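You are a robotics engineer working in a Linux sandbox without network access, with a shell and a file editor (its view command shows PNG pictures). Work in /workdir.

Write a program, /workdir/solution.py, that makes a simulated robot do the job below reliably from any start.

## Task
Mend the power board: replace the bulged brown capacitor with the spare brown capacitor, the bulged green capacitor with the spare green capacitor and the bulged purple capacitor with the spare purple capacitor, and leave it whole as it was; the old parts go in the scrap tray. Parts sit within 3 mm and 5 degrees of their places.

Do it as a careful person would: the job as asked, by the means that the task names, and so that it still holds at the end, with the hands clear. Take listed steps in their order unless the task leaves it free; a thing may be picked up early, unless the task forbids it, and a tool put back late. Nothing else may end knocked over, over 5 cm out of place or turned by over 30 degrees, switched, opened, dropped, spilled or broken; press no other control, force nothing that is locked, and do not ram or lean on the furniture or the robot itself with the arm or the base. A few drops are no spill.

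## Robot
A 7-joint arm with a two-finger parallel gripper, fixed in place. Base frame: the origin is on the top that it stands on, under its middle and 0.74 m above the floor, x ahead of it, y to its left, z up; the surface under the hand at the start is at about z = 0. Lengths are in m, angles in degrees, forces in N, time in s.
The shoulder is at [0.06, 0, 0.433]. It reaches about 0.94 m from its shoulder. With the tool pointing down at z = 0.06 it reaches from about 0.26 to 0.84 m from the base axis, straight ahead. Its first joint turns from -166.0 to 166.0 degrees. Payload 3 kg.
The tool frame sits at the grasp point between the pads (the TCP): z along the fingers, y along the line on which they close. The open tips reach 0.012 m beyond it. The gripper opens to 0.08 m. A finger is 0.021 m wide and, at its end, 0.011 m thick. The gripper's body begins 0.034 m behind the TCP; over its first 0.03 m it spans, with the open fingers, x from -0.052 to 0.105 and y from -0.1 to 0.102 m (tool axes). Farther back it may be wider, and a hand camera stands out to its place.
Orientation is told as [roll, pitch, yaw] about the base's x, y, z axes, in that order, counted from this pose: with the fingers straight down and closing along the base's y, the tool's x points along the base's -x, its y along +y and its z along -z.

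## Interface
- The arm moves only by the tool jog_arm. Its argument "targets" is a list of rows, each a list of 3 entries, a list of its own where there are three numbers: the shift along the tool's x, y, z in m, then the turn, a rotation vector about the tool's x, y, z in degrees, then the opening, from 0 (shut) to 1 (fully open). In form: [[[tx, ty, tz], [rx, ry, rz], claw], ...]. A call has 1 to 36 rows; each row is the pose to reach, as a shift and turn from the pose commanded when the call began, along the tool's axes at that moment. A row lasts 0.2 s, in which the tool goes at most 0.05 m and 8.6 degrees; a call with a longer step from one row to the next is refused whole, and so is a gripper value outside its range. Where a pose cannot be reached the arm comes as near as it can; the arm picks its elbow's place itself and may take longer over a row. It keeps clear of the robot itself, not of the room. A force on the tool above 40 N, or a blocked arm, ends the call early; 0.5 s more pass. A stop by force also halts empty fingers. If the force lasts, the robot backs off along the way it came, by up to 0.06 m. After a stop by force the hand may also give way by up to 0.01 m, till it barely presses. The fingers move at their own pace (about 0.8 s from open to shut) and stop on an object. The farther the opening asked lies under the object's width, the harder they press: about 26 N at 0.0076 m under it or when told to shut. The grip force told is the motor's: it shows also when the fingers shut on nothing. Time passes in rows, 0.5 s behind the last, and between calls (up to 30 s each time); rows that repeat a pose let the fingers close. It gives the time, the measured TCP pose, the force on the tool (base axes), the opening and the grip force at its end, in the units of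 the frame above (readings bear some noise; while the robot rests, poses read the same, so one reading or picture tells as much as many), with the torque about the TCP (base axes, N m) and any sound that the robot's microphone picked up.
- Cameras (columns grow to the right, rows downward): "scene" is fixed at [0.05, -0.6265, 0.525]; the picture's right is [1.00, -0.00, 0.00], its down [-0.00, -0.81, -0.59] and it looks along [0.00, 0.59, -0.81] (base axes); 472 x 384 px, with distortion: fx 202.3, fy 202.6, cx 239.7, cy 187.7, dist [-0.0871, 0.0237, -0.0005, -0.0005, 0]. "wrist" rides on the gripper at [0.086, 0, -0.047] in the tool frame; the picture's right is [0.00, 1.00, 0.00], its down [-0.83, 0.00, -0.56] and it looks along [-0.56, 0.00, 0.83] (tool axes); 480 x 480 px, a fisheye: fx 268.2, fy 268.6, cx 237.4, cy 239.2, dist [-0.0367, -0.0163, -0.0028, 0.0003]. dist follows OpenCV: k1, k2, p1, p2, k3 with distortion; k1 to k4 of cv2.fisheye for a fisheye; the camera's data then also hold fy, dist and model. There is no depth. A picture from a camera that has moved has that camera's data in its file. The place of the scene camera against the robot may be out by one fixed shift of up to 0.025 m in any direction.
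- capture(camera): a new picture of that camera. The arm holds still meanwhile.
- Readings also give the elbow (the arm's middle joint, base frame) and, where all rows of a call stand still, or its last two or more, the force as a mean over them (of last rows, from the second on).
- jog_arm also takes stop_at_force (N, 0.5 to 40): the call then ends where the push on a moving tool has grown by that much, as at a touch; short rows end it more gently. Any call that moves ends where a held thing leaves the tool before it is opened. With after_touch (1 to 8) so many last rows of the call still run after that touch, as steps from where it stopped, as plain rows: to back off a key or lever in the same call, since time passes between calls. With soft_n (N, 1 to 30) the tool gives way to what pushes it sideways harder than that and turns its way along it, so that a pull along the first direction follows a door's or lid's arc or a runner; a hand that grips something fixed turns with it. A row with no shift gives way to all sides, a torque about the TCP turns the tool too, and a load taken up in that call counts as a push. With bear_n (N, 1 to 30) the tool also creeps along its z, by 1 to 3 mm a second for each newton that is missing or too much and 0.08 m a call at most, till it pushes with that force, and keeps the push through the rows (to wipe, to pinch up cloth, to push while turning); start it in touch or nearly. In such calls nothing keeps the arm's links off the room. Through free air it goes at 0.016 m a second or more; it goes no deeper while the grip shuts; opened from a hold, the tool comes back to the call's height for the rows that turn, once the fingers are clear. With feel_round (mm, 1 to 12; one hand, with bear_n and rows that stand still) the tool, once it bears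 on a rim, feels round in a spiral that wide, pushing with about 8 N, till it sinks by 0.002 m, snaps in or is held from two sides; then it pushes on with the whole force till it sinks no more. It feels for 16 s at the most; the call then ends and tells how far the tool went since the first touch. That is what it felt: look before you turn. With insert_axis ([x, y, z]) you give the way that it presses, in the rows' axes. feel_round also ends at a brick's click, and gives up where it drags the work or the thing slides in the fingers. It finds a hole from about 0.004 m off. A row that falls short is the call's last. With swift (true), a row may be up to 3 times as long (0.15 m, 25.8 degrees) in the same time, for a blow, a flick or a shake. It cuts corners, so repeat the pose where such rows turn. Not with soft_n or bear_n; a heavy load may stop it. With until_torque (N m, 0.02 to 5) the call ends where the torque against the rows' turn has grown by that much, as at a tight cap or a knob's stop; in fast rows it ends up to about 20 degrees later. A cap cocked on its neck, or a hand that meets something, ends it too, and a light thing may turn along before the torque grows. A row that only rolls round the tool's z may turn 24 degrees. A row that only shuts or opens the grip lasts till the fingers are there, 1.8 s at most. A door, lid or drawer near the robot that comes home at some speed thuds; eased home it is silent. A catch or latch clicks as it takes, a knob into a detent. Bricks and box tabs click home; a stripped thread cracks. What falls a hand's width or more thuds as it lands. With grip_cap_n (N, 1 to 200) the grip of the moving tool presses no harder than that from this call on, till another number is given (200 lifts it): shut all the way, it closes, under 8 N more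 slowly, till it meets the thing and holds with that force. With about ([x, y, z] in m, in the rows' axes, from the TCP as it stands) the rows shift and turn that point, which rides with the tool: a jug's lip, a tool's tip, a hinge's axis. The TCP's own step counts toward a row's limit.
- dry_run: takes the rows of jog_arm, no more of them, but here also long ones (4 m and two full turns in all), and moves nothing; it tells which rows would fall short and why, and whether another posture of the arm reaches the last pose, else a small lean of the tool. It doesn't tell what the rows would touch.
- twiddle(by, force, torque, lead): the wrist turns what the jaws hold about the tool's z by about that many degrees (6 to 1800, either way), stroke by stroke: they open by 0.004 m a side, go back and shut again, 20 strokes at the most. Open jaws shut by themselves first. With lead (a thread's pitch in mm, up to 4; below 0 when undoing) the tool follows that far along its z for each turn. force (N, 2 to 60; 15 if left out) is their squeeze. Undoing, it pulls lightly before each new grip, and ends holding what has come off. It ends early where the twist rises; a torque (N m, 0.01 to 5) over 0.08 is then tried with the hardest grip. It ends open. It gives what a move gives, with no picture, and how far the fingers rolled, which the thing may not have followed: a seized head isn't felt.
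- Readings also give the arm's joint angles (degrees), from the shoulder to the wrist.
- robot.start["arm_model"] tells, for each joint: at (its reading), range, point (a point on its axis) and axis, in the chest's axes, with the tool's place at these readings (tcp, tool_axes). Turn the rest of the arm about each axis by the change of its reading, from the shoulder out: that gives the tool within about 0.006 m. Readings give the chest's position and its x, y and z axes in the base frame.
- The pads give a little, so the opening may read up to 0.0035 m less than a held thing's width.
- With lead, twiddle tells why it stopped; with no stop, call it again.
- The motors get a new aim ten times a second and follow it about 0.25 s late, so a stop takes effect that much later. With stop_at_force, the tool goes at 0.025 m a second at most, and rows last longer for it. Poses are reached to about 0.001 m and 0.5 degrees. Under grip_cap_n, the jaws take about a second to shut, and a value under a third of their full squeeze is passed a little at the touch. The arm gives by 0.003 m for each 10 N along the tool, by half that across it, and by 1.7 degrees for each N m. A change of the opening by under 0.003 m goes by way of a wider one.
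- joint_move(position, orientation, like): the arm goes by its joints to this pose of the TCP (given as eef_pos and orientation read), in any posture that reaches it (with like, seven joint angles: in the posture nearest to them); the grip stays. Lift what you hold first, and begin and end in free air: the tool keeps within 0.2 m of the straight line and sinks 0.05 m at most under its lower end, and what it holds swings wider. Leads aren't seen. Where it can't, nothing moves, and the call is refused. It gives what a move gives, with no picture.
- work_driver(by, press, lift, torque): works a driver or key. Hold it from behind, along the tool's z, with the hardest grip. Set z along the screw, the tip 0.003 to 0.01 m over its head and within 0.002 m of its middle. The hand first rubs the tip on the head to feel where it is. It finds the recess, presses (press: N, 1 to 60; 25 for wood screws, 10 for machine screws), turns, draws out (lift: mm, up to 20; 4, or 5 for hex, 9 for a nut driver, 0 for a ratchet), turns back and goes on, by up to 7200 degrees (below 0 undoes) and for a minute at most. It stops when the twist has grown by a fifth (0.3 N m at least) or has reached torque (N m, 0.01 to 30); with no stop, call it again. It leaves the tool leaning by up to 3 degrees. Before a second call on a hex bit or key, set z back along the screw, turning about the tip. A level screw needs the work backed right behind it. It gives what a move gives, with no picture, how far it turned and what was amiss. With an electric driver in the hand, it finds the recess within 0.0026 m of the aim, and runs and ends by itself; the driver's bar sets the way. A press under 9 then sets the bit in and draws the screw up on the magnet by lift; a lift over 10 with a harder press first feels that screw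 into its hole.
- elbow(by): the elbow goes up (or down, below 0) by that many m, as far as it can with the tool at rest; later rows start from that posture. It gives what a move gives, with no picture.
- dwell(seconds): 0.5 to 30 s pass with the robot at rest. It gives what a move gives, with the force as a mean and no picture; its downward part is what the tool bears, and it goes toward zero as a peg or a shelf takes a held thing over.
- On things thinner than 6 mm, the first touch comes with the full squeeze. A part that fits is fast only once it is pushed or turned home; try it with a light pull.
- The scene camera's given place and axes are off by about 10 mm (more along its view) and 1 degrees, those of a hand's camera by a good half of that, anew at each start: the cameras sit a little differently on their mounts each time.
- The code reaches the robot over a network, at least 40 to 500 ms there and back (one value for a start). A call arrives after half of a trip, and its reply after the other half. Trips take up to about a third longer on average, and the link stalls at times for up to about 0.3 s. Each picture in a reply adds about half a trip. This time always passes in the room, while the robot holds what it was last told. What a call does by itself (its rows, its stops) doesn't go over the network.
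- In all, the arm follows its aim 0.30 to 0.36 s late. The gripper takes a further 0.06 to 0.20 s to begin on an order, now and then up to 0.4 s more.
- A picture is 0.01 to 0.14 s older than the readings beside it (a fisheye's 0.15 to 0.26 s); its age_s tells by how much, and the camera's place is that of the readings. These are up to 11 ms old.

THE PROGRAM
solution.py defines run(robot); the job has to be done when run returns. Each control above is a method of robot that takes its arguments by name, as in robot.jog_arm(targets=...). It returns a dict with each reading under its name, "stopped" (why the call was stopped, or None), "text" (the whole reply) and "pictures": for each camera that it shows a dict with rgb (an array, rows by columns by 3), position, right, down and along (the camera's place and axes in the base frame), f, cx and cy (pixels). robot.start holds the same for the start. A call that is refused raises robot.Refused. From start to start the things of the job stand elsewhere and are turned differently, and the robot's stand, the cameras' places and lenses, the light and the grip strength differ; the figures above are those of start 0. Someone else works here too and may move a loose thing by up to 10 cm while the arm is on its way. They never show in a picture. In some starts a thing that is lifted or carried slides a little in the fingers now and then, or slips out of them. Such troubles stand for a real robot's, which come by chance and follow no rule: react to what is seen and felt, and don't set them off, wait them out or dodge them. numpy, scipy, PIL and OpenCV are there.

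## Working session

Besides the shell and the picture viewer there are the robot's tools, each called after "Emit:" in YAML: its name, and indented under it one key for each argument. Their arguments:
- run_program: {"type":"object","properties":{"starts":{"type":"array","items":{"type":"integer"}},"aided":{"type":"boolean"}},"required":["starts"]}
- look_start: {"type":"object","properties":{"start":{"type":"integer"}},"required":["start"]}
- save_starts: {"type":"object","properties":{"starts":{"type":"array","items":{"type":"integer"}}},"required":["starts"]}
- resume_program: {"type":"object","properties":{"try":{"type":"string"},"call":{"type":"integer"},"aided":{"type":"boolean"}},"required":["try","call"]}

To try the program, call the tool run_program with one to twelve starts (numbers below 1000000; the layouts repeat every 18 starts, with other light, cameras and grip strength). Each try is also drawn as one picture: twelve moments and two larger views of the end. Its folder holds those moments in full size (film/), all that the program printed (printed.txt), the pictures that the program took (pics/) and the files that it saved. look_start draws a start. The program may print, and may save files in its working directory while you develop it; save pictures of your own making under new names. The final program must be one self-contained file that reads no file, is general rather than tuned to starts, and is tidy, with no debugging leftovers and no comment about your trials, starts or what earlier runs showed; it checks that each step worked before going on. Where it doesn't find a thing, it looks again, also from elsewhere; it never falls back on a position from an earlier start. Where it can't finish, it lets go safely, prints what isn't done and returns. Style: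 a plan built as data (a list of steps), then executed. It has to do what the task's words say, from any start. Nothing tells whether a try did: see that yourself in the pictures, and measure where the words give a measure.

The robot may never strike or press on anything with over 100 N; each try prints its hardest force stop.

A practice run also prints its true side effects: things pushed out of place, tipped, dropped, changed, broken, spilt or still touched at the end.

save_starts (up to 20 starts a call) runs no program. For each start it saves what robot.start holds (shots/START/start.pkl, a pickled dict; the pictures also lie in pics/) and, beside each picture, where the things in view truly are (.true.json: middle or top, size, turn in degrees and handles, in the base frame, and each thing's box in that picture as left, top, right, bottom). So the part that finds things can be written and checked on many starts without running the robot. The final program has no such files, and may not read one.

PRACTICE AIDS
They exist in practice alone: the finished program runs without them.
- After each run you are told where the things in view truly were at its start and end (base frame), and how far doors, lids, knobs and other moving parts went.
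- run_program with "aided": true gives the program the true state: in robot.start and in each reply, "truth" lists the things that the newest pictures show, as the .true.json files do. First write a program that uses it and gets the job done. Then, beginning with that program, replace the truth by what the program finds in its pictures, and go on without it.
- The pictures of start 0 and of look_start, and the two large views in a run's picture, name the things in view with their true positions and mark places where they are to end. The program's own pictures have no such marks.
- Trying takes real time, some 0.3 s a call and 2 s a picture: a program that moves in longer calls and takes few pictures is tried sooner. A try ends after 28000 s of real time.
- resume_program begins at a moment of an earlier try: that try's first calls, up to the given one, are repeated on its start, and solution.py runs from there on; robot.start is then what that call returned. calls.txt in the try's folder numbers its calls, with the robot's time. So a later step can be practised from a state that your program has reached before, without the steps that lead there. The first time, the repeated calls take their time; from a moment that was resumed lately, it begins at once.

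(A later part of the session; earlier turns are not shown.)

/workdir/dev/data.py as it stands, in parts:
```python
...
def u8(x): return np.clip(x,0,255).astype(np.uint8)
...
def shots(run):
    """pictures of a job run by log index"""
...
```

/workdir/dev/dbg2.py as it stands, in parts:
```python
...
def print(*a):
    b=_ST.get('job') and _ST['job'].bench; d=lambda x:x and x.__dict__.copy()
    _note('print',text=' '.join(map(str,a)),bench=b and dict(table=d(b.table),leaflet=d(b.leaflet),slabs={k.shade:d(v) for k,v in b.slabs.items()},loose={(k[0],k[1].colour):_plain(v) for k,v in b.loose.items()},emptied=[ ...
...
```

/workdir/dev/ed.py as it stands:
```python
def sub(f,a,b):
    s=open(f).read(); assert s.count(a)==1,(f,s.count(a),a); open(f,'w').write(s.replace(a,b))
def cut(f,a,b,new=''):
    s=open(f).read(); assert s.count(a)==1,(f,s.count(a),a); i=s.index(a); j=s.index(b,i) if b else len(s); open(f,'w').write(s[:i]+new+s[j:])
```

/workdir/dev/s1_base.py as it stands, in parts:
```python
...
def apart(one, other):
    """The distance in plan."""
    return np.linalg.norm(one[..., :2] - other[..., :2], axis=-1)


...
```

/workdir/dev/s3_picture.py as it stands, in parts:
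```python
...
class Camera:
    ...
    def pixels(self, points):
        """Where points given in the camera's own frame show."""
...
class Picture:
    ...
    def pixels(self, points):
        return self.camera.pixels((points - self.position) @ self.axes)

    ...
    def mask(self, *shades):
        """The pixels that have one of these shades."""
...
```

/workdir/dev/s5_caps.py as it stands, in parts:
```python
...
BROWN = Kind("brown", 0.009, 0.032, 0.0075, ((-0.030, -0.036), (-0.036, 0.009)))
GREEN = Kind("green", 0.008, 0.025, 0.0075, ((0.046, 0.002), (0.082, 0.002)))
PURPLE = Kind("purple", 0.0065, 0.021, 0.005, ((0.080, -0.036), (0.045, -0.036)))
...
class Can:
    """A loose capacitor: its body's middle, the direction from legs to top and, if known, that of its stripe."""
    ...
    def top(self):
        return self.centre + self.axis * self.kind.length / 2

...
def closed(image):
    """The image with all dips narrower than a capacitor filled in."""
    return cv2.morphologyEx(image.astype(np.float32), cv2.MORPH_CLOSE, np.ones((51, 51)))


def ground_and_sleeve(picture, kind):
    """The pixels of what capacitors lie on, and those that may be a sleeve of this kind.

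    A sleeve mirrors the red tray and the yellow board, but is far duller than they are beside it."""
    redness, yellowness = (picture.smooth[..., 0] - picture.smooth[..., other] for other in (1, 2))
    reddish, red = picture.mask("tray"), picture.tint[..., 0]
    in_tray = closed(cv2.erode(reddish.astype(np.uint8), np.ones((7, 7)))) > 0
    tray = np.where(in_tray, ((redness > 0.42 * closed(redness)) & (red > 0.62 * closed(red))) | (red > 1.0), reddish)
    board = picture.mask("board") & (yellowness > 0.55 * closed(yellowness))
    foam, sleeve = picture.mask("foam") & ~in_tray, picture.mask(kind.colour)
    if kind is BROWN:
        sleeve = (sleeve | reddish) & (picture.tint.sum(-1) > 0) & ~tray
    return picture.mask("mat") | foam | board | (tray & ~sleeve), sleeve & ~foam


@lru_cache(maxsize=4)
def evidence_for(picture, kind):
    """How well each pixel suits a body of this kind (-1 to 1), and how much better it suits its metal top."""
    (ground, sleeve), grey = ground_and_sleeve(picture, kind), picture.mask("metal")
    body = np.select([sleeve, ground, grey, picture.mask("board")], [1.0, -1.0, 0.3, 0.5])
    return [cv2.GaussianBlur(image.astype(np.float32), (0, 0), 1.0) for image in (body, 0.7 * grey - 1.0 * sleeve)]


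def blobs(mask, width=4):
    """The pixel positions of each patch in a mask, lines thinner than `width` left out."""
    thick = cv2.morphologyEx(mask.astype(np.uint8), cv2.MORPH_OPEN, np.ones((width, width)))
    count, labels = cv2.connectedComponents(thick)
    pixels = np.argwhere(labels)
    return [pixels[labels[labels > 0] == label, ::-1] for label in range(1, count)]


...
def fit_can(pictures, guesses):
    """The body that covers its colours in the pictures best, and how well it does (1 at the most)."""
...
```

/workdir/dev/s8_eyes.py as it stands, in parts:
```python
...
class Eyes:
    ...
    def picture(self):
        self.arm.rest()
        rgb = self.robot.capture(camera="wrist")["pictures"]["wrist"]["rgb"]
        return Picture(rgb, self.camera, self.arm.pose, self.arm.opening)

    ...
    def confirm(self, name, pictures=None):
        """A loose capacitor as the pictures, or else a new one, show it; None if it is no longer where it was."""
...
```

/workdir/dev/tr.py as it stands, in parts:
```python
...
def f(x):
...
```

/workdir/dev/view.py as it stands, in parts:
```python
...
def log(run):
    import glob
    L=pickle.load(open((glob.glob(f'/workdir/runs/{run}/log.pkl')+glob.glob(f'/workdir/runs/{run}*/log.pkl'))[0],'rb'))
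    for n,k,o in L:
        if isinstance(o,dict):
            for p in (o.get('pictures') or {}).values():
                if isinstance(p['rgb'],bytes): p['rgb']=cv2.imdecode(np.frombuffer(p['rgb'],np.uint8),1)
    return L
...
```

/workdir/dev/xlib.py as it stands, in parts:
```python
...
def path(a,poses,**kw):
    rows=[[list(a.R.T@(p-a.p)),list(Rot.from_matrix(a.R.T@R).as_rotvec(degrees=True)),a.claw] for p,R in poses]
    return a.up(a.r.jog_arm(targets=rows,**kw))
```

Emit:
run_program:
  starts: [1008,1009,1010,1011,1012,1013,1014,1015,1016,1017,1018,1019]

```text
start 1008: the program ran to its end; ended at 541 s after 461 calls; force stops 0; side effects: none; picture: runs/046_start1008/film.png
truly, at the start (base frame, m): dead power board middle [0.132, -0.31, 0.031], turned -88.0 degrees; spare brown capacitor middle [-0.025, -0.457, 0.009], turned 95.0 degrees; spare green capacitor middle [0.081, -0.522, 0.008], turned -114.0 degrees; spare purple capacitor middle [0.057, -0.653, 0.006], turned 5.0 degrees; bulged brown capacitor middle [0.095, -0.282, 0.045], turned -88.0 degrees; bulged green capacitor middle [0.136, -0.356, 0.041], turned -88.0 degrees; bulged purple capacitor middle [0.099, -0.392, 0.039], turned -88.0 degrees; scrap top [0.168, -0.542, 0.004], turned -92.0 degrees; scrap tray middle [0.168, -0.542, 0.014], turned -92.0 degrees; repair leaflet middle [0.417, -0.479, 0.133], turned -80.0 degrees; spares tray middle [-0.028, -0.593, 0.007], turned -105.0 degrees; orange plug middle [0.328, -0.216, 0.009], turned -90.0 degrees; red plug middle [0.328, -0.181, 0.009], turned -90.0 degrees; purple plug middle [0.328, -0.146, 0.009], turned -90.0 degrees; pink plug middle [0.328, -0.111, 0.009], turned -90.0 degrees; dust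 blower middle [0.313, -0.735, 0.059], turned 90.0 degrees
truly, at the end (base frame, m): dead power board middle [0.132, -0.31, 0.031], turned -88.0 degrees; spare brown capacitor middle [0.095, -0.281, 0.043], turned -88.0 degrees; spare green capacitor middle [0.136, -0.357, 0.04], turned -88.0 degrees; spare purple capacitor middle [0.099, -0.392, 0.038], turned -88.0 degrees; bulged brown capacitor middle [0.15, -0.55, 0.013], turned 120.0 degrees; bulged green capacitor middle [0.188, -0.512, 0.012], turned -104.0 degrees; bulged purple capacitor middle [0.181, -0.568, 0.01], turned -24.0 degrees; scrap top [0.168, -0.542, 0.004], turned -92.0 degrees; scrap tray middle [0.168, -0.542, 0.014], turned -92.0 degrees; orange plug middle [0.328, -0.216, 0.009], turned -90.0 degrees; spares tray middle [-0.028, -0.593, 0.007], turned -105.0 degrees; red plug middle [0.328, -0.181, 0.009], turned -90.0 degrees; repair leaflet middle [0.417, -0.479, 0.133], turned -80.0 degrees; purple plug middle [0.328, -0.146, 0.009], turned -90.0 degrees; pink plug middle [0.328, -0.111, 0.009], turned -90.0 degrees; white plug middle [0.328, -0.076, 0.009], turned -90.0 degrees
12 of 12 cpu 46 MB 270 []

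start 1009: the program ran to its end; ended at 715 s after 487 calls; force stops 0; side effects: none; picture: runs/046_start1009/film.png
truly, at the start (base frame, m): dead power board middle [0.276, 0.129, 0.031], turned 22.0 degrees; spare brown capacitor middle [0.607, 0.282, 0.009], turned -49.0 degrees; spare green capacitor middle [0.524, 0.257, 0.008], turned 29.0 degrees; spare purple capacitor middle [0.587, 0.34, 0.006], turned -93.0 degrees; bulged brown capacitor middle [0.262, 0.084, 0.045], turned 22.0 degrees; bulged green capacitor middle [0.318, 0.148, 0.041], turned 22.0 degrees; bulged purple capacitor middle [0.364, 0.125, 0.039], turned 22.0 degrees; scrap top [0.418, 0.411, 0.004], turned 36.0 degrees; repair leaflet middle [0.169, 0.516, 0.133], turned 40.0 degrees; scrap tray middle [0.418, 0.411, 0.014], turned 36.0 degrees; dusting brush middle [0.351, 0.681, 0.065], turned -135.0 degrees; dust blower middle [0.404, 0.635, 0.059], turned -135.0 degrees; orange plug middle [0.027, 0.279, 0.009], turned 45.0 degrees; orange lead middle [-0.053, 0.358, 0.006]; red plug middle [0.002, 0.254, 0.009], turned 45.0 degrees; swab tube middle [0.454, 0.685, 0.047], turned 45.0 degrees
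truly, at the end (base frame, m): dead power board middle [0.276, 0.129, 0.031], turned 22.0 degrees; spare brown capacitor middle [0.262, 0.084, 0.043], turned 22.0 degrees; spare green capacitor middle [0.319, 0.148, 0.04], turned 22.0 degrees; spare purple capacitor middle [0.364, 0.125, 0.038], turned 22.0 degrees; bulged brown capacitor middle [0.388, 0.408, 0.013], turned -104.0 degrees; bulged green capacitor middle [0.431, 0.427, 0.012], turned 29.0 degrees; bulged purple capacitor middle [0.411, 0.373, 0.01], turned -119.0 degrees; scrap top [0.418, 0.411, 0.004], turned 36.0 degrees; spares tray middle [0.469, 0.283, 0.007], turned 47.0 degrees; scrap tray middle [0.418, 0.411, 0.014], turned 36.0 degrees; orange plug middle [0.027, 0.279, 0.009], turned 45.0 degrees; repair leaflet middle [0.169, 0.516, 0.133], turned 40.0 degrees; orange lead middle [-0.053, 0.358, 0.006]
12 of 12 cpu 47 MB 269 []

start 1010: the simulator could not run this start; take another

start 1011: the program ran to its end; ended at 573 s after 517 calls; force stops 0; side effects: none; picture: runs/046_start1011/film.png
truly, at the start (base frame, m): dead power board middle [0.233, -0.183, 0.031], turned -46.0 degrees; spare brown capacitor middle [0.2, -0.361, 0.009], turned -30.0 degrees; spare green capacitor middle [0.034, -0.301, 0.008], turned 129.0 degrees; spare purple capacitor middle [0.276, -0.518, 0.006], turned 17.0 degrees; bulged brown capacitor middle [0.186, -0.186, 0.045], turned -46.0 degrees; bulged green capacitor middle [0.267, -0.215, 0.041], turned -46.0 degrees; bulged purple capacitor middle [0.263, -0.265, 0.039], turned -46.0 degrees; scrap top [0.417, -0.323, 0.004], turned -49.0 degrees; scrap tray middle [0.417, -0.323, 0.014], turned -49.0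 degrees; spares tray middle [0.339, -0.46, 0.007], turned -48.0 degrees; repair leaflet middle [0.505, -0.105, 0.133], turned -49.0 degrees; dust blower middle [0.635, -0.334, 0.059], turned 135.0 degrees; dusting brush middle [0.681, -0.281, 0.065], turned 135.0 degrees; swab tube middle [0.684, -0.383, 0.047], turned -45.0 degrees
truly, at the end (base frame, m): dead power board middle [0.233, -0.183, 0.031], turned -46.0 degrees; spare brown capacitor middle [0.187, -0.186, 0.043], turned -46.0 degrees; spare green capacitor middle [0.266, -0.215, 0.04], turned -46.0 degrees; spare purple capacitor middle [0.263, -0.266, 0.038], turned -46.0 degrees; bulged brown capacitor middle [0.443, -0.327, 0.013], turned 118.0 degrees; bulged green capacitor middle [0.403, -0.277, 0.012], turned 45.0 degrees; bulged purple capacitor middle [0.377, -0.314, 0.01], turned 35.0 degrees; scrap top [0.417, -0.323, 0.004], turned -49.0 degrees; scrap tray middle [0.417, -0.323, 0.014], turned -49.0 degrees; repair leaflet middle [0.505, -0.105, 0.133], turned -49.0 degrees; orange plug middle [0.279, 0.044, 0.009], turned -45.0 degrees; spares tray middle [0.338, -0.461, 0.007], turned -48.0 degrees; red plug middle [0.254, 0.069, 0.009], turned -45.0 degrees; purple plug middle [0.229, 0.093, 0.009], turned -45.0 degrees; pink plug middle [0.204, 0.118, 0.009], turned -45.0 degrees; orange lead middle [0.359, 0.124, 0.006]
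12 of 12 cpu 56 MB 272 []

start 1012: the program ran to its end; ended at 705 s after 476 calls; force stops 0; side effects: none; picture: runs/046_start1012/film.png
truly, at the start (base frame, m): dead power board middle [0.304, -0.046, 0.031], turned 8.0 degrees; spare brown capacitor middle [0.464, 0.087, 0.009], turned -92.0 degrees; spare green capacitor middle [0.538, -0.181, 0.008], turned -151.0 degrees; spare purple capacitor middle [0.458, -0.186, 0.006], turned 157.0 degrees; bulged brown capacitor middle [0.279, -0.085, 0.045], turned 8.0 degrees; bulged green capacitor middle [0.349, -0.038, 0.041], turned 8.0 degrees; bulged purple capacitor middle [0.388, -0.071, 0.039], turned 8.0 degrees; scrap top [0.569, 0.054, 0.004], turned -1.0 degrees; spares tray middle [0.603, -0.078, 0.007], turned 4.0 degrees; scrap tray middle [0.569, 0.054, 0.014], turned -1.0 degrees
truly, at the end (base frame, m): dead power board middle [0.304, -0.046, 0.031], turned 8.0 degrees; spare brown capacitor middle [0.279, -0.085, 0.043], turned 8.0 degrees; spare green capacitor middle [0.349, -0.038, 0.04], turned 8.0 degrees; spare purple capacitor middle [0.388, -0.071, 0.038], turned 8.0 degrees; bulged brown capacitor middle [0.574, 0.048, 0.013], turned 121.0 degrees; bulged green capacitor middle [0.542, 0.083, 0.012], turned -14.0 degrees; bulged purple capacitor middle [0.53, 0.052, 0.01], turned 19.0 degrees; scrap top [0.569, 0.054, 0.004], turned -1.0 degrees; scrap tray middle [0.569, 0.054, 0.014], turned -1.0 degrees; spares tray middle [0.604, -0.078, 0.007], turned 4.0 degrees; repair leaflet middle [0.478, 0.262, 0.133], turned 8.0 degrees; orange plug middle [0.216, 0.228, 0.009], turned 0.0 degrees; red plug middle [0.181, 0.228, 0.009], turned 0.0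 degrees; purple plug middle [0.146, 0.228, 0.009], turned 0.0 degrees; pink plug middle [0.111, 0.228, 0.009], turned 0.0 degrees
12 of 12 cpu 51 MB 270 []

start 1013: the program ran to its end; ended at 408 s after 374 calls; force stops 0; side effects: none; picture: runs/046_start1013/film.png
truly, at the start (base frame, m): dead power board middle [0.297, 0.108, 0.031], turned -24.0 degrees; spare brown capacitor middle [0.459, -0.021, 0.009], turned -19.0 degrees; spare green capacitor middle [0.724, 0.064, 0.008], turned 37.0 degrees; spare purple capacitor middle [0.422, -0.048, 0.006], turned -91.0 degrees; bulged brown capacitor middle [0.255, 0.087, 0.045], turned -24.0 degrees; bulged green capacitor middle [0.34, 0.091, 0.041], turned -24.0 degrees; bulged purple capacitor middle [0.356, 0.043, 0.039], turned -24.0 degrees; scrap top [0.589, 0.175, 0.004], turned -9.0 degrees; spares tray middle [0.562, 0.011, 0.007], turned 5.0 degrees; scrap tray middle [0.589, 0.175, 0.014], turned -9.0 degrees
truly, at the end (base frame, m): dead power board middle [0.297, 0.108, 0.031], turned -24.0 degrees; spare brown capacitor middle [0.604, 0.014, 0.026], turned -176.0 degrees; spare green capacitor middle [0.724, 0.064, 0.008], turned 37.0 degrees; spare purple capacitor middle [0.422, -0.048, 0.006], turned -91.0 degrees; bulged brown capacitor middle [0.616, 0.158, 0.013], turned -150.0 degrees; bulged green capacitor middle [0.34, 0.091, 0.041], turned -24.0 degrees; bulged purple capacitor middle [0.356, 0.043, 0.039], turned -24.0 degrees; scrap top [0.589, 0.175, 0.004], turned -9.0 degrees; spares tray middle [0.562, 0.011, 0.007], turned 5.0 degrees; scrap tray middle [0.589, 0.175, 0.014], turned -9.0 degrees; dust blower middle [0.735, 0.313, 0.059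], turned 180.0 degrees; yellow screen cloth middle [0.949, 0.051, 0.019]; swab tube middle [0.805, 0.313, 0.047], turned 0.0 degrees; repair leaflet middle [0.476, 0.38, 0.133], turned 5.0 degrees; dusting brush middle [0.73, 0.383, 0.065], turned 180.0 degrees; screen spray middle [0.8, 0.383, 0.062], turned 0.0 degrees
6 of 12 cpu 38 MB 267 ['the spare brown capacitor is no longer where it was', 'the spare brown capacitor does not show from its sides', 'the spare brown capacitor does not show from its sides', 'the spare brown capacitor does not show from its sides', 'the spare brown capacitor does not show from its sides', 'the spare brown capacitor does not show from its sides', 'the spare brown capacitor does not show from its sides', 'the spare brown capacitor does not show from its sides', 'Not done: seat the spare brown capacitor; put the bulged green capacitor in the scrap tray; seat the spare green capacitor; put the bulged purple capacitor in the scrap tray; seat the spare purple capacitor; check the mended board']

start 1014: the program ran to its end; ended at 697 s after 496 calls; force stops 0; side effects: none; picture: runs/046_start1014/film.png
truly, at the start (base frame, m): dead power board middle [0.328, 0.121, 0.031], turned -22.0 degrees; spare brown capacitor middle [0.579, 0.069, 0.009], turned -22.0 degrees; spare green capacitor middle [0.619, -0.068, 0.008], turned 172.0 degrees; spare purple capacitor middle [0.391, -0.032, 0.006], turned -15.0 degrees; bulged brown capacitor middle [0.287, 0.099, 0.045], turned -22.0 degrees; bulged green capacitor middle [0.371, 0.106, 0.041], turned -22.0 degrees; bulged purple capacitor middle [0.389, 0.058, 0.039], turned -22.0 degrees; scrap top [0.599, 0.162, 0.004], turned 2.0 degrees; spares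 tray middle [0.555, 0.003, 0.007], turned 0.0 degrees
truly, at the end (base frame, m): dead power board middle [0.328, 0.121, 0.031], turned -22.0 degrees; spare brown capacitor middle [0.287, 0.099, 0.043], turned -22.0 degrees; spare green capacitor middle [0.371, 0.106, 0.04], turned -22.0 degrees; spare purple capacitor middle [0.389, 0.058, 0.038], turned -22.0 degrees; bulged brown capacitor middle [0.566, 0.15, 0.013], turned -59.0 degrees; bulged green capacitor middle [0.596, 0.166, 0.012], turned -149.0 degrees; bulged purple capacitor middle [0.626, 0.146, 0.01], turned -98.0 degrees; scrap top [0.599, 0.162, 0.004], turned 2.0 degrees; spares tray middle [0.555, 0.003, 0.007], turned 0.0 degrees; scrap tray middle [0.599, 0.162, 0.014], turned 2.0 degrees; repair leaflet middle [0.483, 0.385, 0.133], turned 4.0 degrees; orange plug middle [0.216, 0.328, 0.009], turned 0.0 degrees; red plug middle [0.181, 0.328, 0.009], turned 0.0 degrees; purple plug middle [0.146, 0.328, 0.009], turned 0.0 degrees; pink plug middle [0.111, 0.328, 0.009], turned 0.0 degrees; orange lead middle [0.216, 0.441, 0.006]
12 of 12 cpu 50 MB 271 []

start 1015: the program ran to its end; ended at 1079 s after 859 calls; force stops 0; side effects: none; picture: runs/046_start1015/film.png
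truly, at the start (base frame, m): dead power board middle [0.298, 0.02, 0.031], turned -13.0 degrees; spare brown capacitor middle [0.697, -0.048, 0.009], turned -95.0 degrees; spare green capacitor middle [0.68, -0.182, 0.008], turned -118.0 degrees; spare purple capacitor middle [0.778, -0.008, 0.007], turned -16.0 degrees; bulged brown capacitor middle [0.26, -0.008, 0.045], turned -13.0 degrees; bulged green capacitor middle [0.343, 0.012, 0.041], turned -13.0 degrees; bulged purple capacitor middle [0.368, -0.033, 0.039], turned -13.0 degrees; scrap top [0.526, 0.048, 0.004], turned 13.0 degrees; repair leaflet middle [0.472, 0.282, 0.133], turned 6.0 degrees; scrap tray middle [0.526, 0.048, 0.014], turned 13.0 degrees; spares tray middle [0.525, -0.096, 0.007], turned -2.0 degrees; dust blower middle [0.735, 0.213, 0.059], turned 180.0 degrees; dusting brush middle [0.73, 0.283, 0.065], turned 180.0 degrees; orange plug middle [0.216, 0.228, 0.009], turned 0.0 degrees
truly, at the end (base frame, m): dead power board middle [0.298, 0.02, 0.031], turned -13.0 degrees; spare brown capacitor middle [0.261, -0.009, 0.043], turned -13.0 degrees; spare green capacitor middle [0.343, 0.011, 0.04], turned -13.0 degrees; spare purple capacitor middle [0.367, -0.033, 0.038], turned -13.0 degrees; bulged brown capacitor middle [0.512, 0.065, 0.013], turned 167.0 degrees; bulged green capacitor middle [0.563, 0.053, 0.012], turned -151.0 degrees; bulged purple capacitor middle [0.497, 0.022, 0.01], turned -167.0 degrees; scrap top [0.527, 0.049, 0.004], turned 12.0 degrees; scrap tray middle [0.527, 0.049, 0.014], turned 12.0 degrees; spares tray middle [0.525, -0.096, 0.007], turned -2.0 degrees; repair leaflet middle [0.472, 0.282, 0.133], turned 6.0 degrees; orange plug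 middle [0.216, 0.228, 0.009], turned 0.0 degrees; red plug middle [0.181, 0.228, 0.009], turned 0.0 degrees; purple plug middle [0.146, 0.228, 0.009], turned 0.0 degrees; pink plug middle [0.111, 0.228, 0.009], turned 0.0 degrees; orange lead middle [0.216, 0.341, 0.006]
12 of 12 cpu 86 MB 289 ['the spare green capacitor is no longer where it was', 'the spare green capacitor is no longer where it was', 'the spare green capacitor is no longer where it was', 'the spare green capacitor is no longer where it was', 'the spare green capacitor is no longer where it was', 'the spare green capacitor is no longer where it was', 'the spare green capacitor is no longer where it was']

start 1016: the program ran to its end; ended at 665 s after 475 calls; force stops 0; side effects: none; picture: runs/046_start1016/film.png
truly, at the start (base frame, m): dead power board middle [0.31, 0.024, 0.031], turned 34.0 degrees; spare brown capacitor middle [0.586, -0.118, 0.009], turned -59.0 degrees; spare green capacitor middle [0.531, -0.127, 0.008], turned -117.0 degrees; spare purple capacitor middle [0.709, -0.033, 0.007], turned 149.0 degrees; bulged brown capacitor middle [0.305, -0.022, 0.045], turned 34.0 degrees; bulged green capacitor middle [0.348, 0.051, 0.041], turned 34.0 degrees; bulged purple capacitor middle [0.397, 0.038, 0.039], turned 34.0 degrees; scrap top [0.569, 0.096, 0.004], turned 7.0 degrees; repair leaflet middle [0.472, 0.327, 0.133], turned -4.0 degrees; orange plug middle [0.216, 0.278, 0.009], turned 0.0 degrees; orange lead middle [0.216, 0.391, 0.006]; red plug middle [0.181, 0.278, 0.009], turned 0.0 degrees; red lead middle [0.181, 0.391, 0.006]; purple plug middle [0.146, 0.278, 0.009], turned 0.0 degrees; purple lead middle [0.146, 0.391, 0.006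]; orange plug middle [0.216, 0.504, 0.009], turned 0.0 degrees
truly, at the end (base frame, m): dead power board middle [0.31, 0.024, 0.031], turned 34.0 degrees; spare brown capacitor middle [0.305, -0.022, 0.043], turned 34.0 degrees; spare green capacitor middle [0.348, 0.051, 0.04], turned 34.0 degrees; spare purple capacitor middle [0.397, 0.038, 0.038], turned 33.0 degrees; bulged brown capacitor middle [0.57, 0.1, 0.013], turned -57.0 degrees; bulged green capacitor middle [0.609, 0.102, 0.012], turned -14.0 degrees; bulged purple capacitor middle [0.532, 0.07, 0.01], turned 156.0 degrees; scrap top [0.569, 0.096, 0.004], turned 7.0 degrees; scrap tray middle [0.569, 0.096, 0.014], turned 7.0 degrees; spares tray middle [0.574, -0.042, 0.007], turned 4.0 degrees; repair leaflet middle [0.472, 0.327, 0.133], turned -4.0 degrees; orange plug middle [0.216, 0.278, 0.009], turned 0.0 degrees; red plug middle [0.181, 0.278, 0.009], turned 0.0 degrees; purple plug middle [0.146, 0.278, 0.009], turned 0.0 degrees; pink plug middle [0.111, 0.278, 0.009], turned 0.0 degrees; orange lead middle [0.216, 0.391, 0.006]
12 of 12 cpu 49 MB 271 []

start 1017: the program ran to its end; ended at 638 s after 448 calls; force stops 0; side effects: none; picture: runs/046_start1017/film.png
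truly, at the start (base frame, m): dead power board middle [0.3, 0.088, 0.031], turned -4.0 degrees; spare brown capacitor middle [0.506, 0.004, 0.009], turned -36.0 degrees; spare green capacitor middle [0.576, 0.04, 0.023], turned -70.0 degrees; spare purple capacitor middle [0.457, -0.018, 0.006], turned -90.0 degrees; bulged brown capacitor middle [0.268, 0.054, 0.045], turned -4.0 degrees; bulged green capacitor middle [0.346, 0.086, 0.041], turned -4.0 degrees; bulged purple capacitor middle [0.377, 0.046, 0.039], turned -4.0 degrees; scrap top [0.525, 0.175, 0.004], turned 0.0 degrees; repair leaflet middle [0.481, 0.37, 0.133], turned -5.0 degrees; scrap tray middle [0.525, 0.175, 0.014], turned 0.0 degrees; orange plug middle [0.216, 0.328, 0.009], turned 0.0 degrees; red plug middle [0.181, 0.328, 0.009], turned 0.0 degrees; orange lead middle [0.216, 0.441, 0.006]; purple plug middle [0.146, 0.328, 0.009], turned 0.0 degrees; red lead middle [0.181, 0.441, 0.006]; purple lead middle [0.146, 0.441, 0.006]
truly, at the end (base frame, m): dead power board middle [0.3, 0.088, 0.031], turned -4.0 degrees; spare brown capacitor middle [0.267, 0.054, 0.043], turned -4.0 degrees; spare green capacitor middle [0.346, 0.086, 0.04], turned -4.0 degrees; spare purple capacitor middle [0.378, 0.046, 0.038], turned -4.0 degrees; bulged brown capacitor middle [0.532, 0.198, 0.013], turned 75.0 degrees; bulged green capacitor middle [0.479, 0.151, 0.012], turned 136.0 degrees; scrap top [0.525, 0.175, 0.004], turned 0.0 degrees; scrap tray middle [0.525, 0.175, 0.014], turned 0.0 degrees; repair leaflet middle [0.481, 0.37, 0.133], turned -5.0 degrees; orange plug middle [0.216, 0.328, 0.009], turned 0.0 degrees; red plug middle [0.181, 0.328, 0.009], turned 0.0 degrees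; spares tray middle [0.607, 0.007, 0.007], turned 4.0 degrees; purple plug middle [0.146, 0.328, 0.009], turned 0.0 degrees; pink plug middle [0.111, 0.328, 0.009], turned 0.0 degrees; white plug middle [0.076, 0.328, 0.009], turned 0.0 degrees; orange lead middle [0.216, 0.441, 0.006]
12 of 12 cpu 45 MB 267 []

start 1018: the program ran to its end; ended at 630 s after 476 calls; force stops 0; side effects: none; picture: runs/046_start1018/film.png
truly, at the start (base frame, m): dead power board middle [0.321, 0.03, 0.031], turned 22.0 degrees; spare brown capacitor middle [0.526, -0.162, 0.009], turned -85.0 degrees; spare green capacitor middle [0.69, -0.095, 0.008], turned -149.0 degrees; bulged brown capacitor middle [0.306, -0.015, 0.045], turned 22.0 degrees; bulged green capacitor middle [0.363, 0.048, 0.041], turned 22.0 degrees; bulged purple capacitor middle [0.409, 0.025, 0.039], turned 22.0 degrees; scrap top [0.598, 0.025, 0.004], turned 168.0 degrees; spares tray middle [0.555, -0.097, 0.007], turned 0.0 degrees; scrap tray middle [0.598, 0.025, 0.014], turned 168.0 degrees
truly, at the end (base frame, m): dead power board middle [0.321, 0.03, 0.031], turned 22.0 degrees; spare brown capacitor middle [0.306, -0.015, 0.043], turned 22.0 degrees; spare green capacitor middle [0.555, -0.096, 0.023], turned 0.0 degrees; spare purple capacitor middle [0.771, -0.044, 0.007], turned -45.0 degrees; bulged brown capacitor middle [0.602, 0.012, 0.013], turned -59.0 degrees; bulged green capacitor middle [0.536, -0.003, 0.012], turned 53.0 degrees; bulged purple capacitor middle [0.408, 0.025, 0.039], turned 22.0 degrees; scrap top [0.598, 0.025, 0.004], turned 168.0 degrees; spares tray middle [0.555, -0.097, 0.007], turned 0.0 degrees; scrap tray middle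 [0.598, 0.025, 0.014], turned 168.0 degrees; dust blower middle [0.735, 0.213, 0.059], turned -180.0 degrees; yellow screen cloth middle [0.949, -0.049, 0.019]; repair leaflet middle [0.482, 0.297, 0.133], turned -7.0 degrees; swab tube middle [0.805, 0.213, 0.047], turned 0.0 degrees; dusting brush middle [0.73, 0.283, 0.065], turned 180.0 degrees
8 of 12 cpu 44 MB 275 ['the spare green capacitor is no longer where it was', 'the spare green capacitor does not show from its sides', 'the spare green capacitor does not show from its sides', 'the spare green capacitor does not show from its sides', 'the spare green capacitor does not show from its sides', 'the spare green capacitor does not show from its sides', 'the spare green capacitor does not show from its sides', 'the spare green capacitor does not show from its sides', 'Not done: seat the spare green capacitor; put the bulged purple capacitor in the scrap tray; seat the spare purple capacitor; check the mended board']

start 1019: the program ran to its end; ended at 574 s after 498 calls; force stops 0; side effects: none; picture: runs/046_start1019/film.png
truly, at the start (base frame, m): dead power board middle [0.319, 0.103, 0.031], turned -24.0 degrees; spare brown capacitor middle [0.697, 0.046, 0.009], turned 122.0 degrees; spare green capacitor middle [0.669, -0.079, 0.008], turned 161.0 degrees; spare purple capacitor middle [0.348, -0.067, 0.006], turned 156.0 degrees; bulged brown capacitor middle [0.277, 0.082, 0.045], turned -24.0 degrees; bulged green capacitor middle [0.362, 0.087, 0.041], turned -24.0 degrees; bulged purple capacitor middle [0.378, 0.038, 0.039], turned -24.0 degrees; scrap top [0.591, 0.143, 0.004], turned -19.0 degrees; repair leaflet middle [0.471, 0.385, 0.133], turned 1.0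 degrees; scrap tray middle [0.591, 0.143, 0.014], turned -19.0 degrees; orange plug middle [0.216, 0.328, 0.009], turned 0.0 degrees; red plug middle [0.181, 0.328, 0.009], turned 0.0 degrees; orange lead middle [0.216, 0.441, 0.006]; dust blower middle [0.735, 0.313, 0.059], turned 180.0 degrees; spares tray middle [0.552, -0.025, 0.007], turned -2.0 degrees; dusting brush middle [0.73, 0.383, 0.065], turned 180.0 degrees
truly, at the end (base frame, m): dead power board middle [0.319, 0.103, 0.031], turned -24.0 degrees; spare brown capacitor middle [0.277, 0.082, 0.043], turned -24.0 degrees; spare green capacitor middle [0.362, 0.087, 0.04], turned -24.0 degrees; spare purple capacitor middle [0.378, 0.038, 0.038], turned -23.0 degrees; bulged brown capacitor middle [0.598, 0.14, 0.013], turned -103.0 degrees; bulged green capacitor middle [0.549, 0.135, 0.012], turned 128.0 degrees; bulged purple capacitor middle [0.566, 0.177, 0.01], turned -28.0 degrees; scrap top [0.595, 0.143, 0.004], turned -19.0 degrees; spares tray middle [0.552, -0.025, 0.007], turned -2.0 degrees; scrap tray middle [0.595, 0.143, 0.014], turned -19.0 degrees; repair leaflet middle [0.471, 0.385, 0.133], turned 1.0 degrees; orange plug middle [0.216, 0.328, 0.009], turned 0.0 degrees; red plug middle [0.181, 0.328, 0.009], turned 0.0 degrees; purple plug middle [0.146, 0.328, 0.009], turned 0.0 degrees; pink plug middle [0.111, 0.328, 0.009], turned 0.0 degrees; white plug middle [0.076, 0.328, 0.009], turned 0.0 degrees
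12 of 12 cpu 49 MB 272 []
```

```bash
cd /workdir/dev; cat > t.py <<'E'
from data import *
import tr
KK=dict(brown=BROWN,green=GREEN,purple=PURPLE); ims=[]
for run in ('046_start1013','046_start1018','046_start1015'):
    G=shots(run); L=G.log; i=[i for i,(n,k,o) in enumerate(L) if n=='note' and 'no longer' in k.get('text','')][0]
    fits=[(j,k) for j,(n,k,o) in enumerate(L) if n=='note' and k.get('name')=='fit_can' and j>=i-1][:4]
    for j,k in fits: print(run,j,tr.f(k['args'][1][0]),'->',tr.f(k['value']))
    for j,k in (fits[0],fits[2]):
        p=G[k['args'][0][-1][1]]; c=k['args'][1][0]; kind=KK[c['kind']]
        q=np.clip(p.pixels(c['centre']).astype(int),90,390); s=np.s_[q[1]-90:q[1]+90,q[0]-90:q[0]+90]
        g=lambda x:np.repeat(u8(x[s]*127+127)[...,None],3,2)
        ims.append(cv2.resize(np.vstack([u8(p.rgb[s]),g(evidence_for(p,kind)[0]),g(p.mask('tray')*1.0-p.mask('foam'))]),None,fx=1.35,fy=1.35))
cv2.imwrite('../v/b.png',np.hstack(ims)[...,::-1])
E
python t.py
```

```text
046_start1013 251 can(brown [603.4  14.4  29. ] U) -> (can(brown [604.3  14.7  29. ] U) 0.232)
046_start1013 267 can(brown [603.8  15.3  22. ] 0) -> (can(brown [603.9  14.4  29.4] U) 0.651)
046_start1013 286 can(brown [603.9  14.4  29.4] U) -> (can(brown [603.8  14.3  29.4] U) 0.262)
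046_start1013 302 can(brown [603.7  15.3  22. ] 0) -> (can(brown [604.   14.1  28.8] U) 0.652)
046_start1018 384 can(green [555.  -97.1  25.5] U) -> (can(green [554.4 -96.   25.5] U) 0.278)
046_start1018 401 can(green [554.1 -95.8  21. ] 0) -> (can(green [554.8 -96.5  25.6] U) 0.476)
046_start1018 419 can(green [554.8 -96.5  25.6] U) -> (can(green [555.1 -96.5  25.8] U) 0.292)
046_start1018 435 can(green [554.4 -95.7  21. ] 0) -> (can(green [554.8 -96.2  25.3] U) 0.455)
046_start1015 451 can(green [524.9 -96.3  25.5] U) -> (can(green [524.8 -96.4  25.5] U) 0.294)
046_start1015 468 can(green [525.  -96.1  21. ] 0) -> (can(green [525.5 -96.5  25.2] U) 0.505)
046_start1015 485 can(green [525.5 -96.5  25.2] U) -> (can(green [525.1 -96.7  26. ] U) 0.341)
046_start1015 507 can(green [525.1 -96.7  26. ] U) -> (can(green [524.9 -96.2  26. ] U) 0.29)
```

View /workdir/v/b.png

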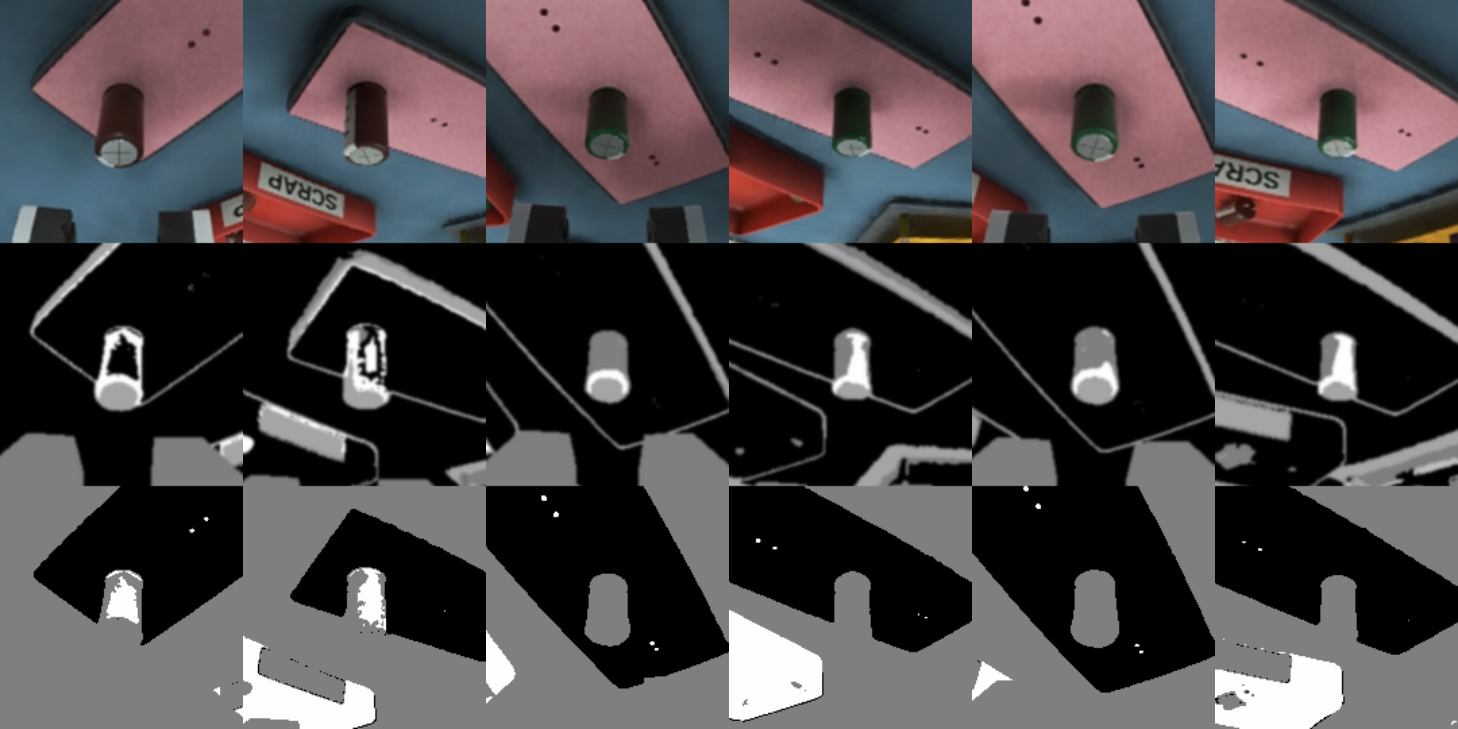

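```bash
cd /workdir/dev; cat > evc.py <<'E'
"""replay all confirm() fits of logged runs"""
from data import *
from multiprocessing import Pool
import sys
KK=dict(brown=BROWN,green=GREEN,purple=PURPLE)
def one(run):
    G=shots(run); out=[]
    for j,(n,k,o) in enumerate(G.log):
        if n=='note' and k.get('name')=='fit_can' and len(k['args'][1])==1:
            c=k['args'][1][0]; can=Can(KK[c['kind']],c['centre'],c['axis']); P=[G[p[1]] for p in k['args'][0]]
            s,q=fit_can(P,[can]); old=k['value'][0]
            out.append((run,j,c['kind'],can.standing,len(P),float(q),float(apart(s.centre,can.centre)*1000),float(k['value'][1]),float(apart(old['centre'],can.centre)*1000),float(apart(old['centre'],s.centre)*1000)))
    return out
if __name__=='__main__':
    runs=sorted(os.path.basename(os.path.dirname(f))+'/' for a in sys.argv[1:] for f in glob.glob(f'../runs/{a}_start*/log.pkl'))
    R=sum(Pool(4).map(one,runs),[]); pickle.dump(R,open('../v/evc.pkl','wb'))
    for c in KK:
        for st in (False,True):
            r=[x for x in R if x[2:4]==(c,st) and x[8]<8 and x[7]>0.1]
            if r: print(c,'standing' if st else 'lying',len(r),'new',np.percentile([x[5] for x in r],[0,2,10,50]).round(2),'old',np.percentile([x[7] for x in r],[0,2,10,50]).round(2),'shift',np.percentile([x[9] for x in r],[50,90,99,100]).round(1))
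    print('gone',[(round(x[5],2),round(x[6])) for x in R if not(x[8]<8 and x[7]>0.1)])
E
python - <<'E'
from ed import *
cut('s5_caps.py','def ground_and_sleeve','def blobs','''def ground_and_sleeve(picture, kind):
    """The pixels of what capacitors lie on, and those that may be a sleeve of this kind.

    A sleeve mirrors the tray, the foam and the board, but is far duller than they are beside it."""
    def vivid(image, share):
        return image > share * closed(image)

    redness, yellowness = (picture.smooth[..., 0] - picture.smooth[..., other] for other in (1, 2))
    reddish, red = picture.mask("tray"), picture.tint[..., 0]
    in_tray = closed(cv2.erode(reddish.astype(np.uint8), np.ones((7, 7)))) > 0
    tray = np.where(in_tray, vivid(redness, 0.42) & vivid(red, 0.62), reddish) & vivid(picture.light, 0.45)
    tray |= reddish & (red > 1.0)
    board = picture.mask("board") & vivid(yellowness, 0.55)
    foam, sleeve = picture.mask("foam") & ~in_tray, picture.mask(kind.colour)
    if kind is BROWN:
        sleeve = (sleeve | reddish) & (picture.tint.sum(-1) > 0) & ~tray
    return picture.mask("mat") | foam | board | (tray & ~sleeve), sleeve & ~foam


@lru_cache(maxsize=4)
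def evidence_for(picture, kind):
    """How well each pixel suits a body of this kind (-1 to 1), and how much better it suits its metal top."""
    (ground, sleeve), grey = ground_and_sleeve(picture, kind), picture.mask("metal")
    body = np.select([sleeve, ground, picture.mask("board"), picture.clear], [1.0, -1.0, 0.5, 0.3])
    return [cv2.GaussianBlur(image.astype(np.float32), (0, 0), 1.0) for image in (body, 0.7 * grey - 1.0 * sleeve)]


''')
E
time python evc.py 041 042 043 044 046; python t.py >/dev/null
```

```text
brown lying 194 new [0.   0.38 0.56 0.69] old [0.29 0.38 0.52 0.68] shift [0.1 0.4 1.2 7.7]
brown standing 19 new [0.46 0.49 0.64 0.75] old [0.22 0.23 0.24 0.38] shift [0.1 0.3 0.4 0.4]
green lying 133 new [0.42 0.5  0.6  0.72] old [0.39 0.47 0.56 0.68] shift [0.1 0.2 0.4 0.4]
green standing 81 new [0.25 0.28 0.41 0.51] old [0.19 0.24 0.29 0.38] shift [0.1 0.2 0.5 1.3]
purple lying 142 new [0.47 0.52 0.59 0.7 ] old [0.44 0.48 0.55 0.66] shift [0.1 0.2 0.9 5.4]
purple standing 42 new [0.5  0.52 0.58 0.74] old [0.4  0.45 0.53 0.7 ] shift [0.1 0.1 0.1 0.2]
gone [(0.0, 37), (0.0, 98), (0.45, 9), (0.48, 10), (0.43, 9), (0.66, 78), (0.83, 8), (0.59, 8)]
real	0m42.090s
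user	1m18.472s
sys	0m1.418s
```

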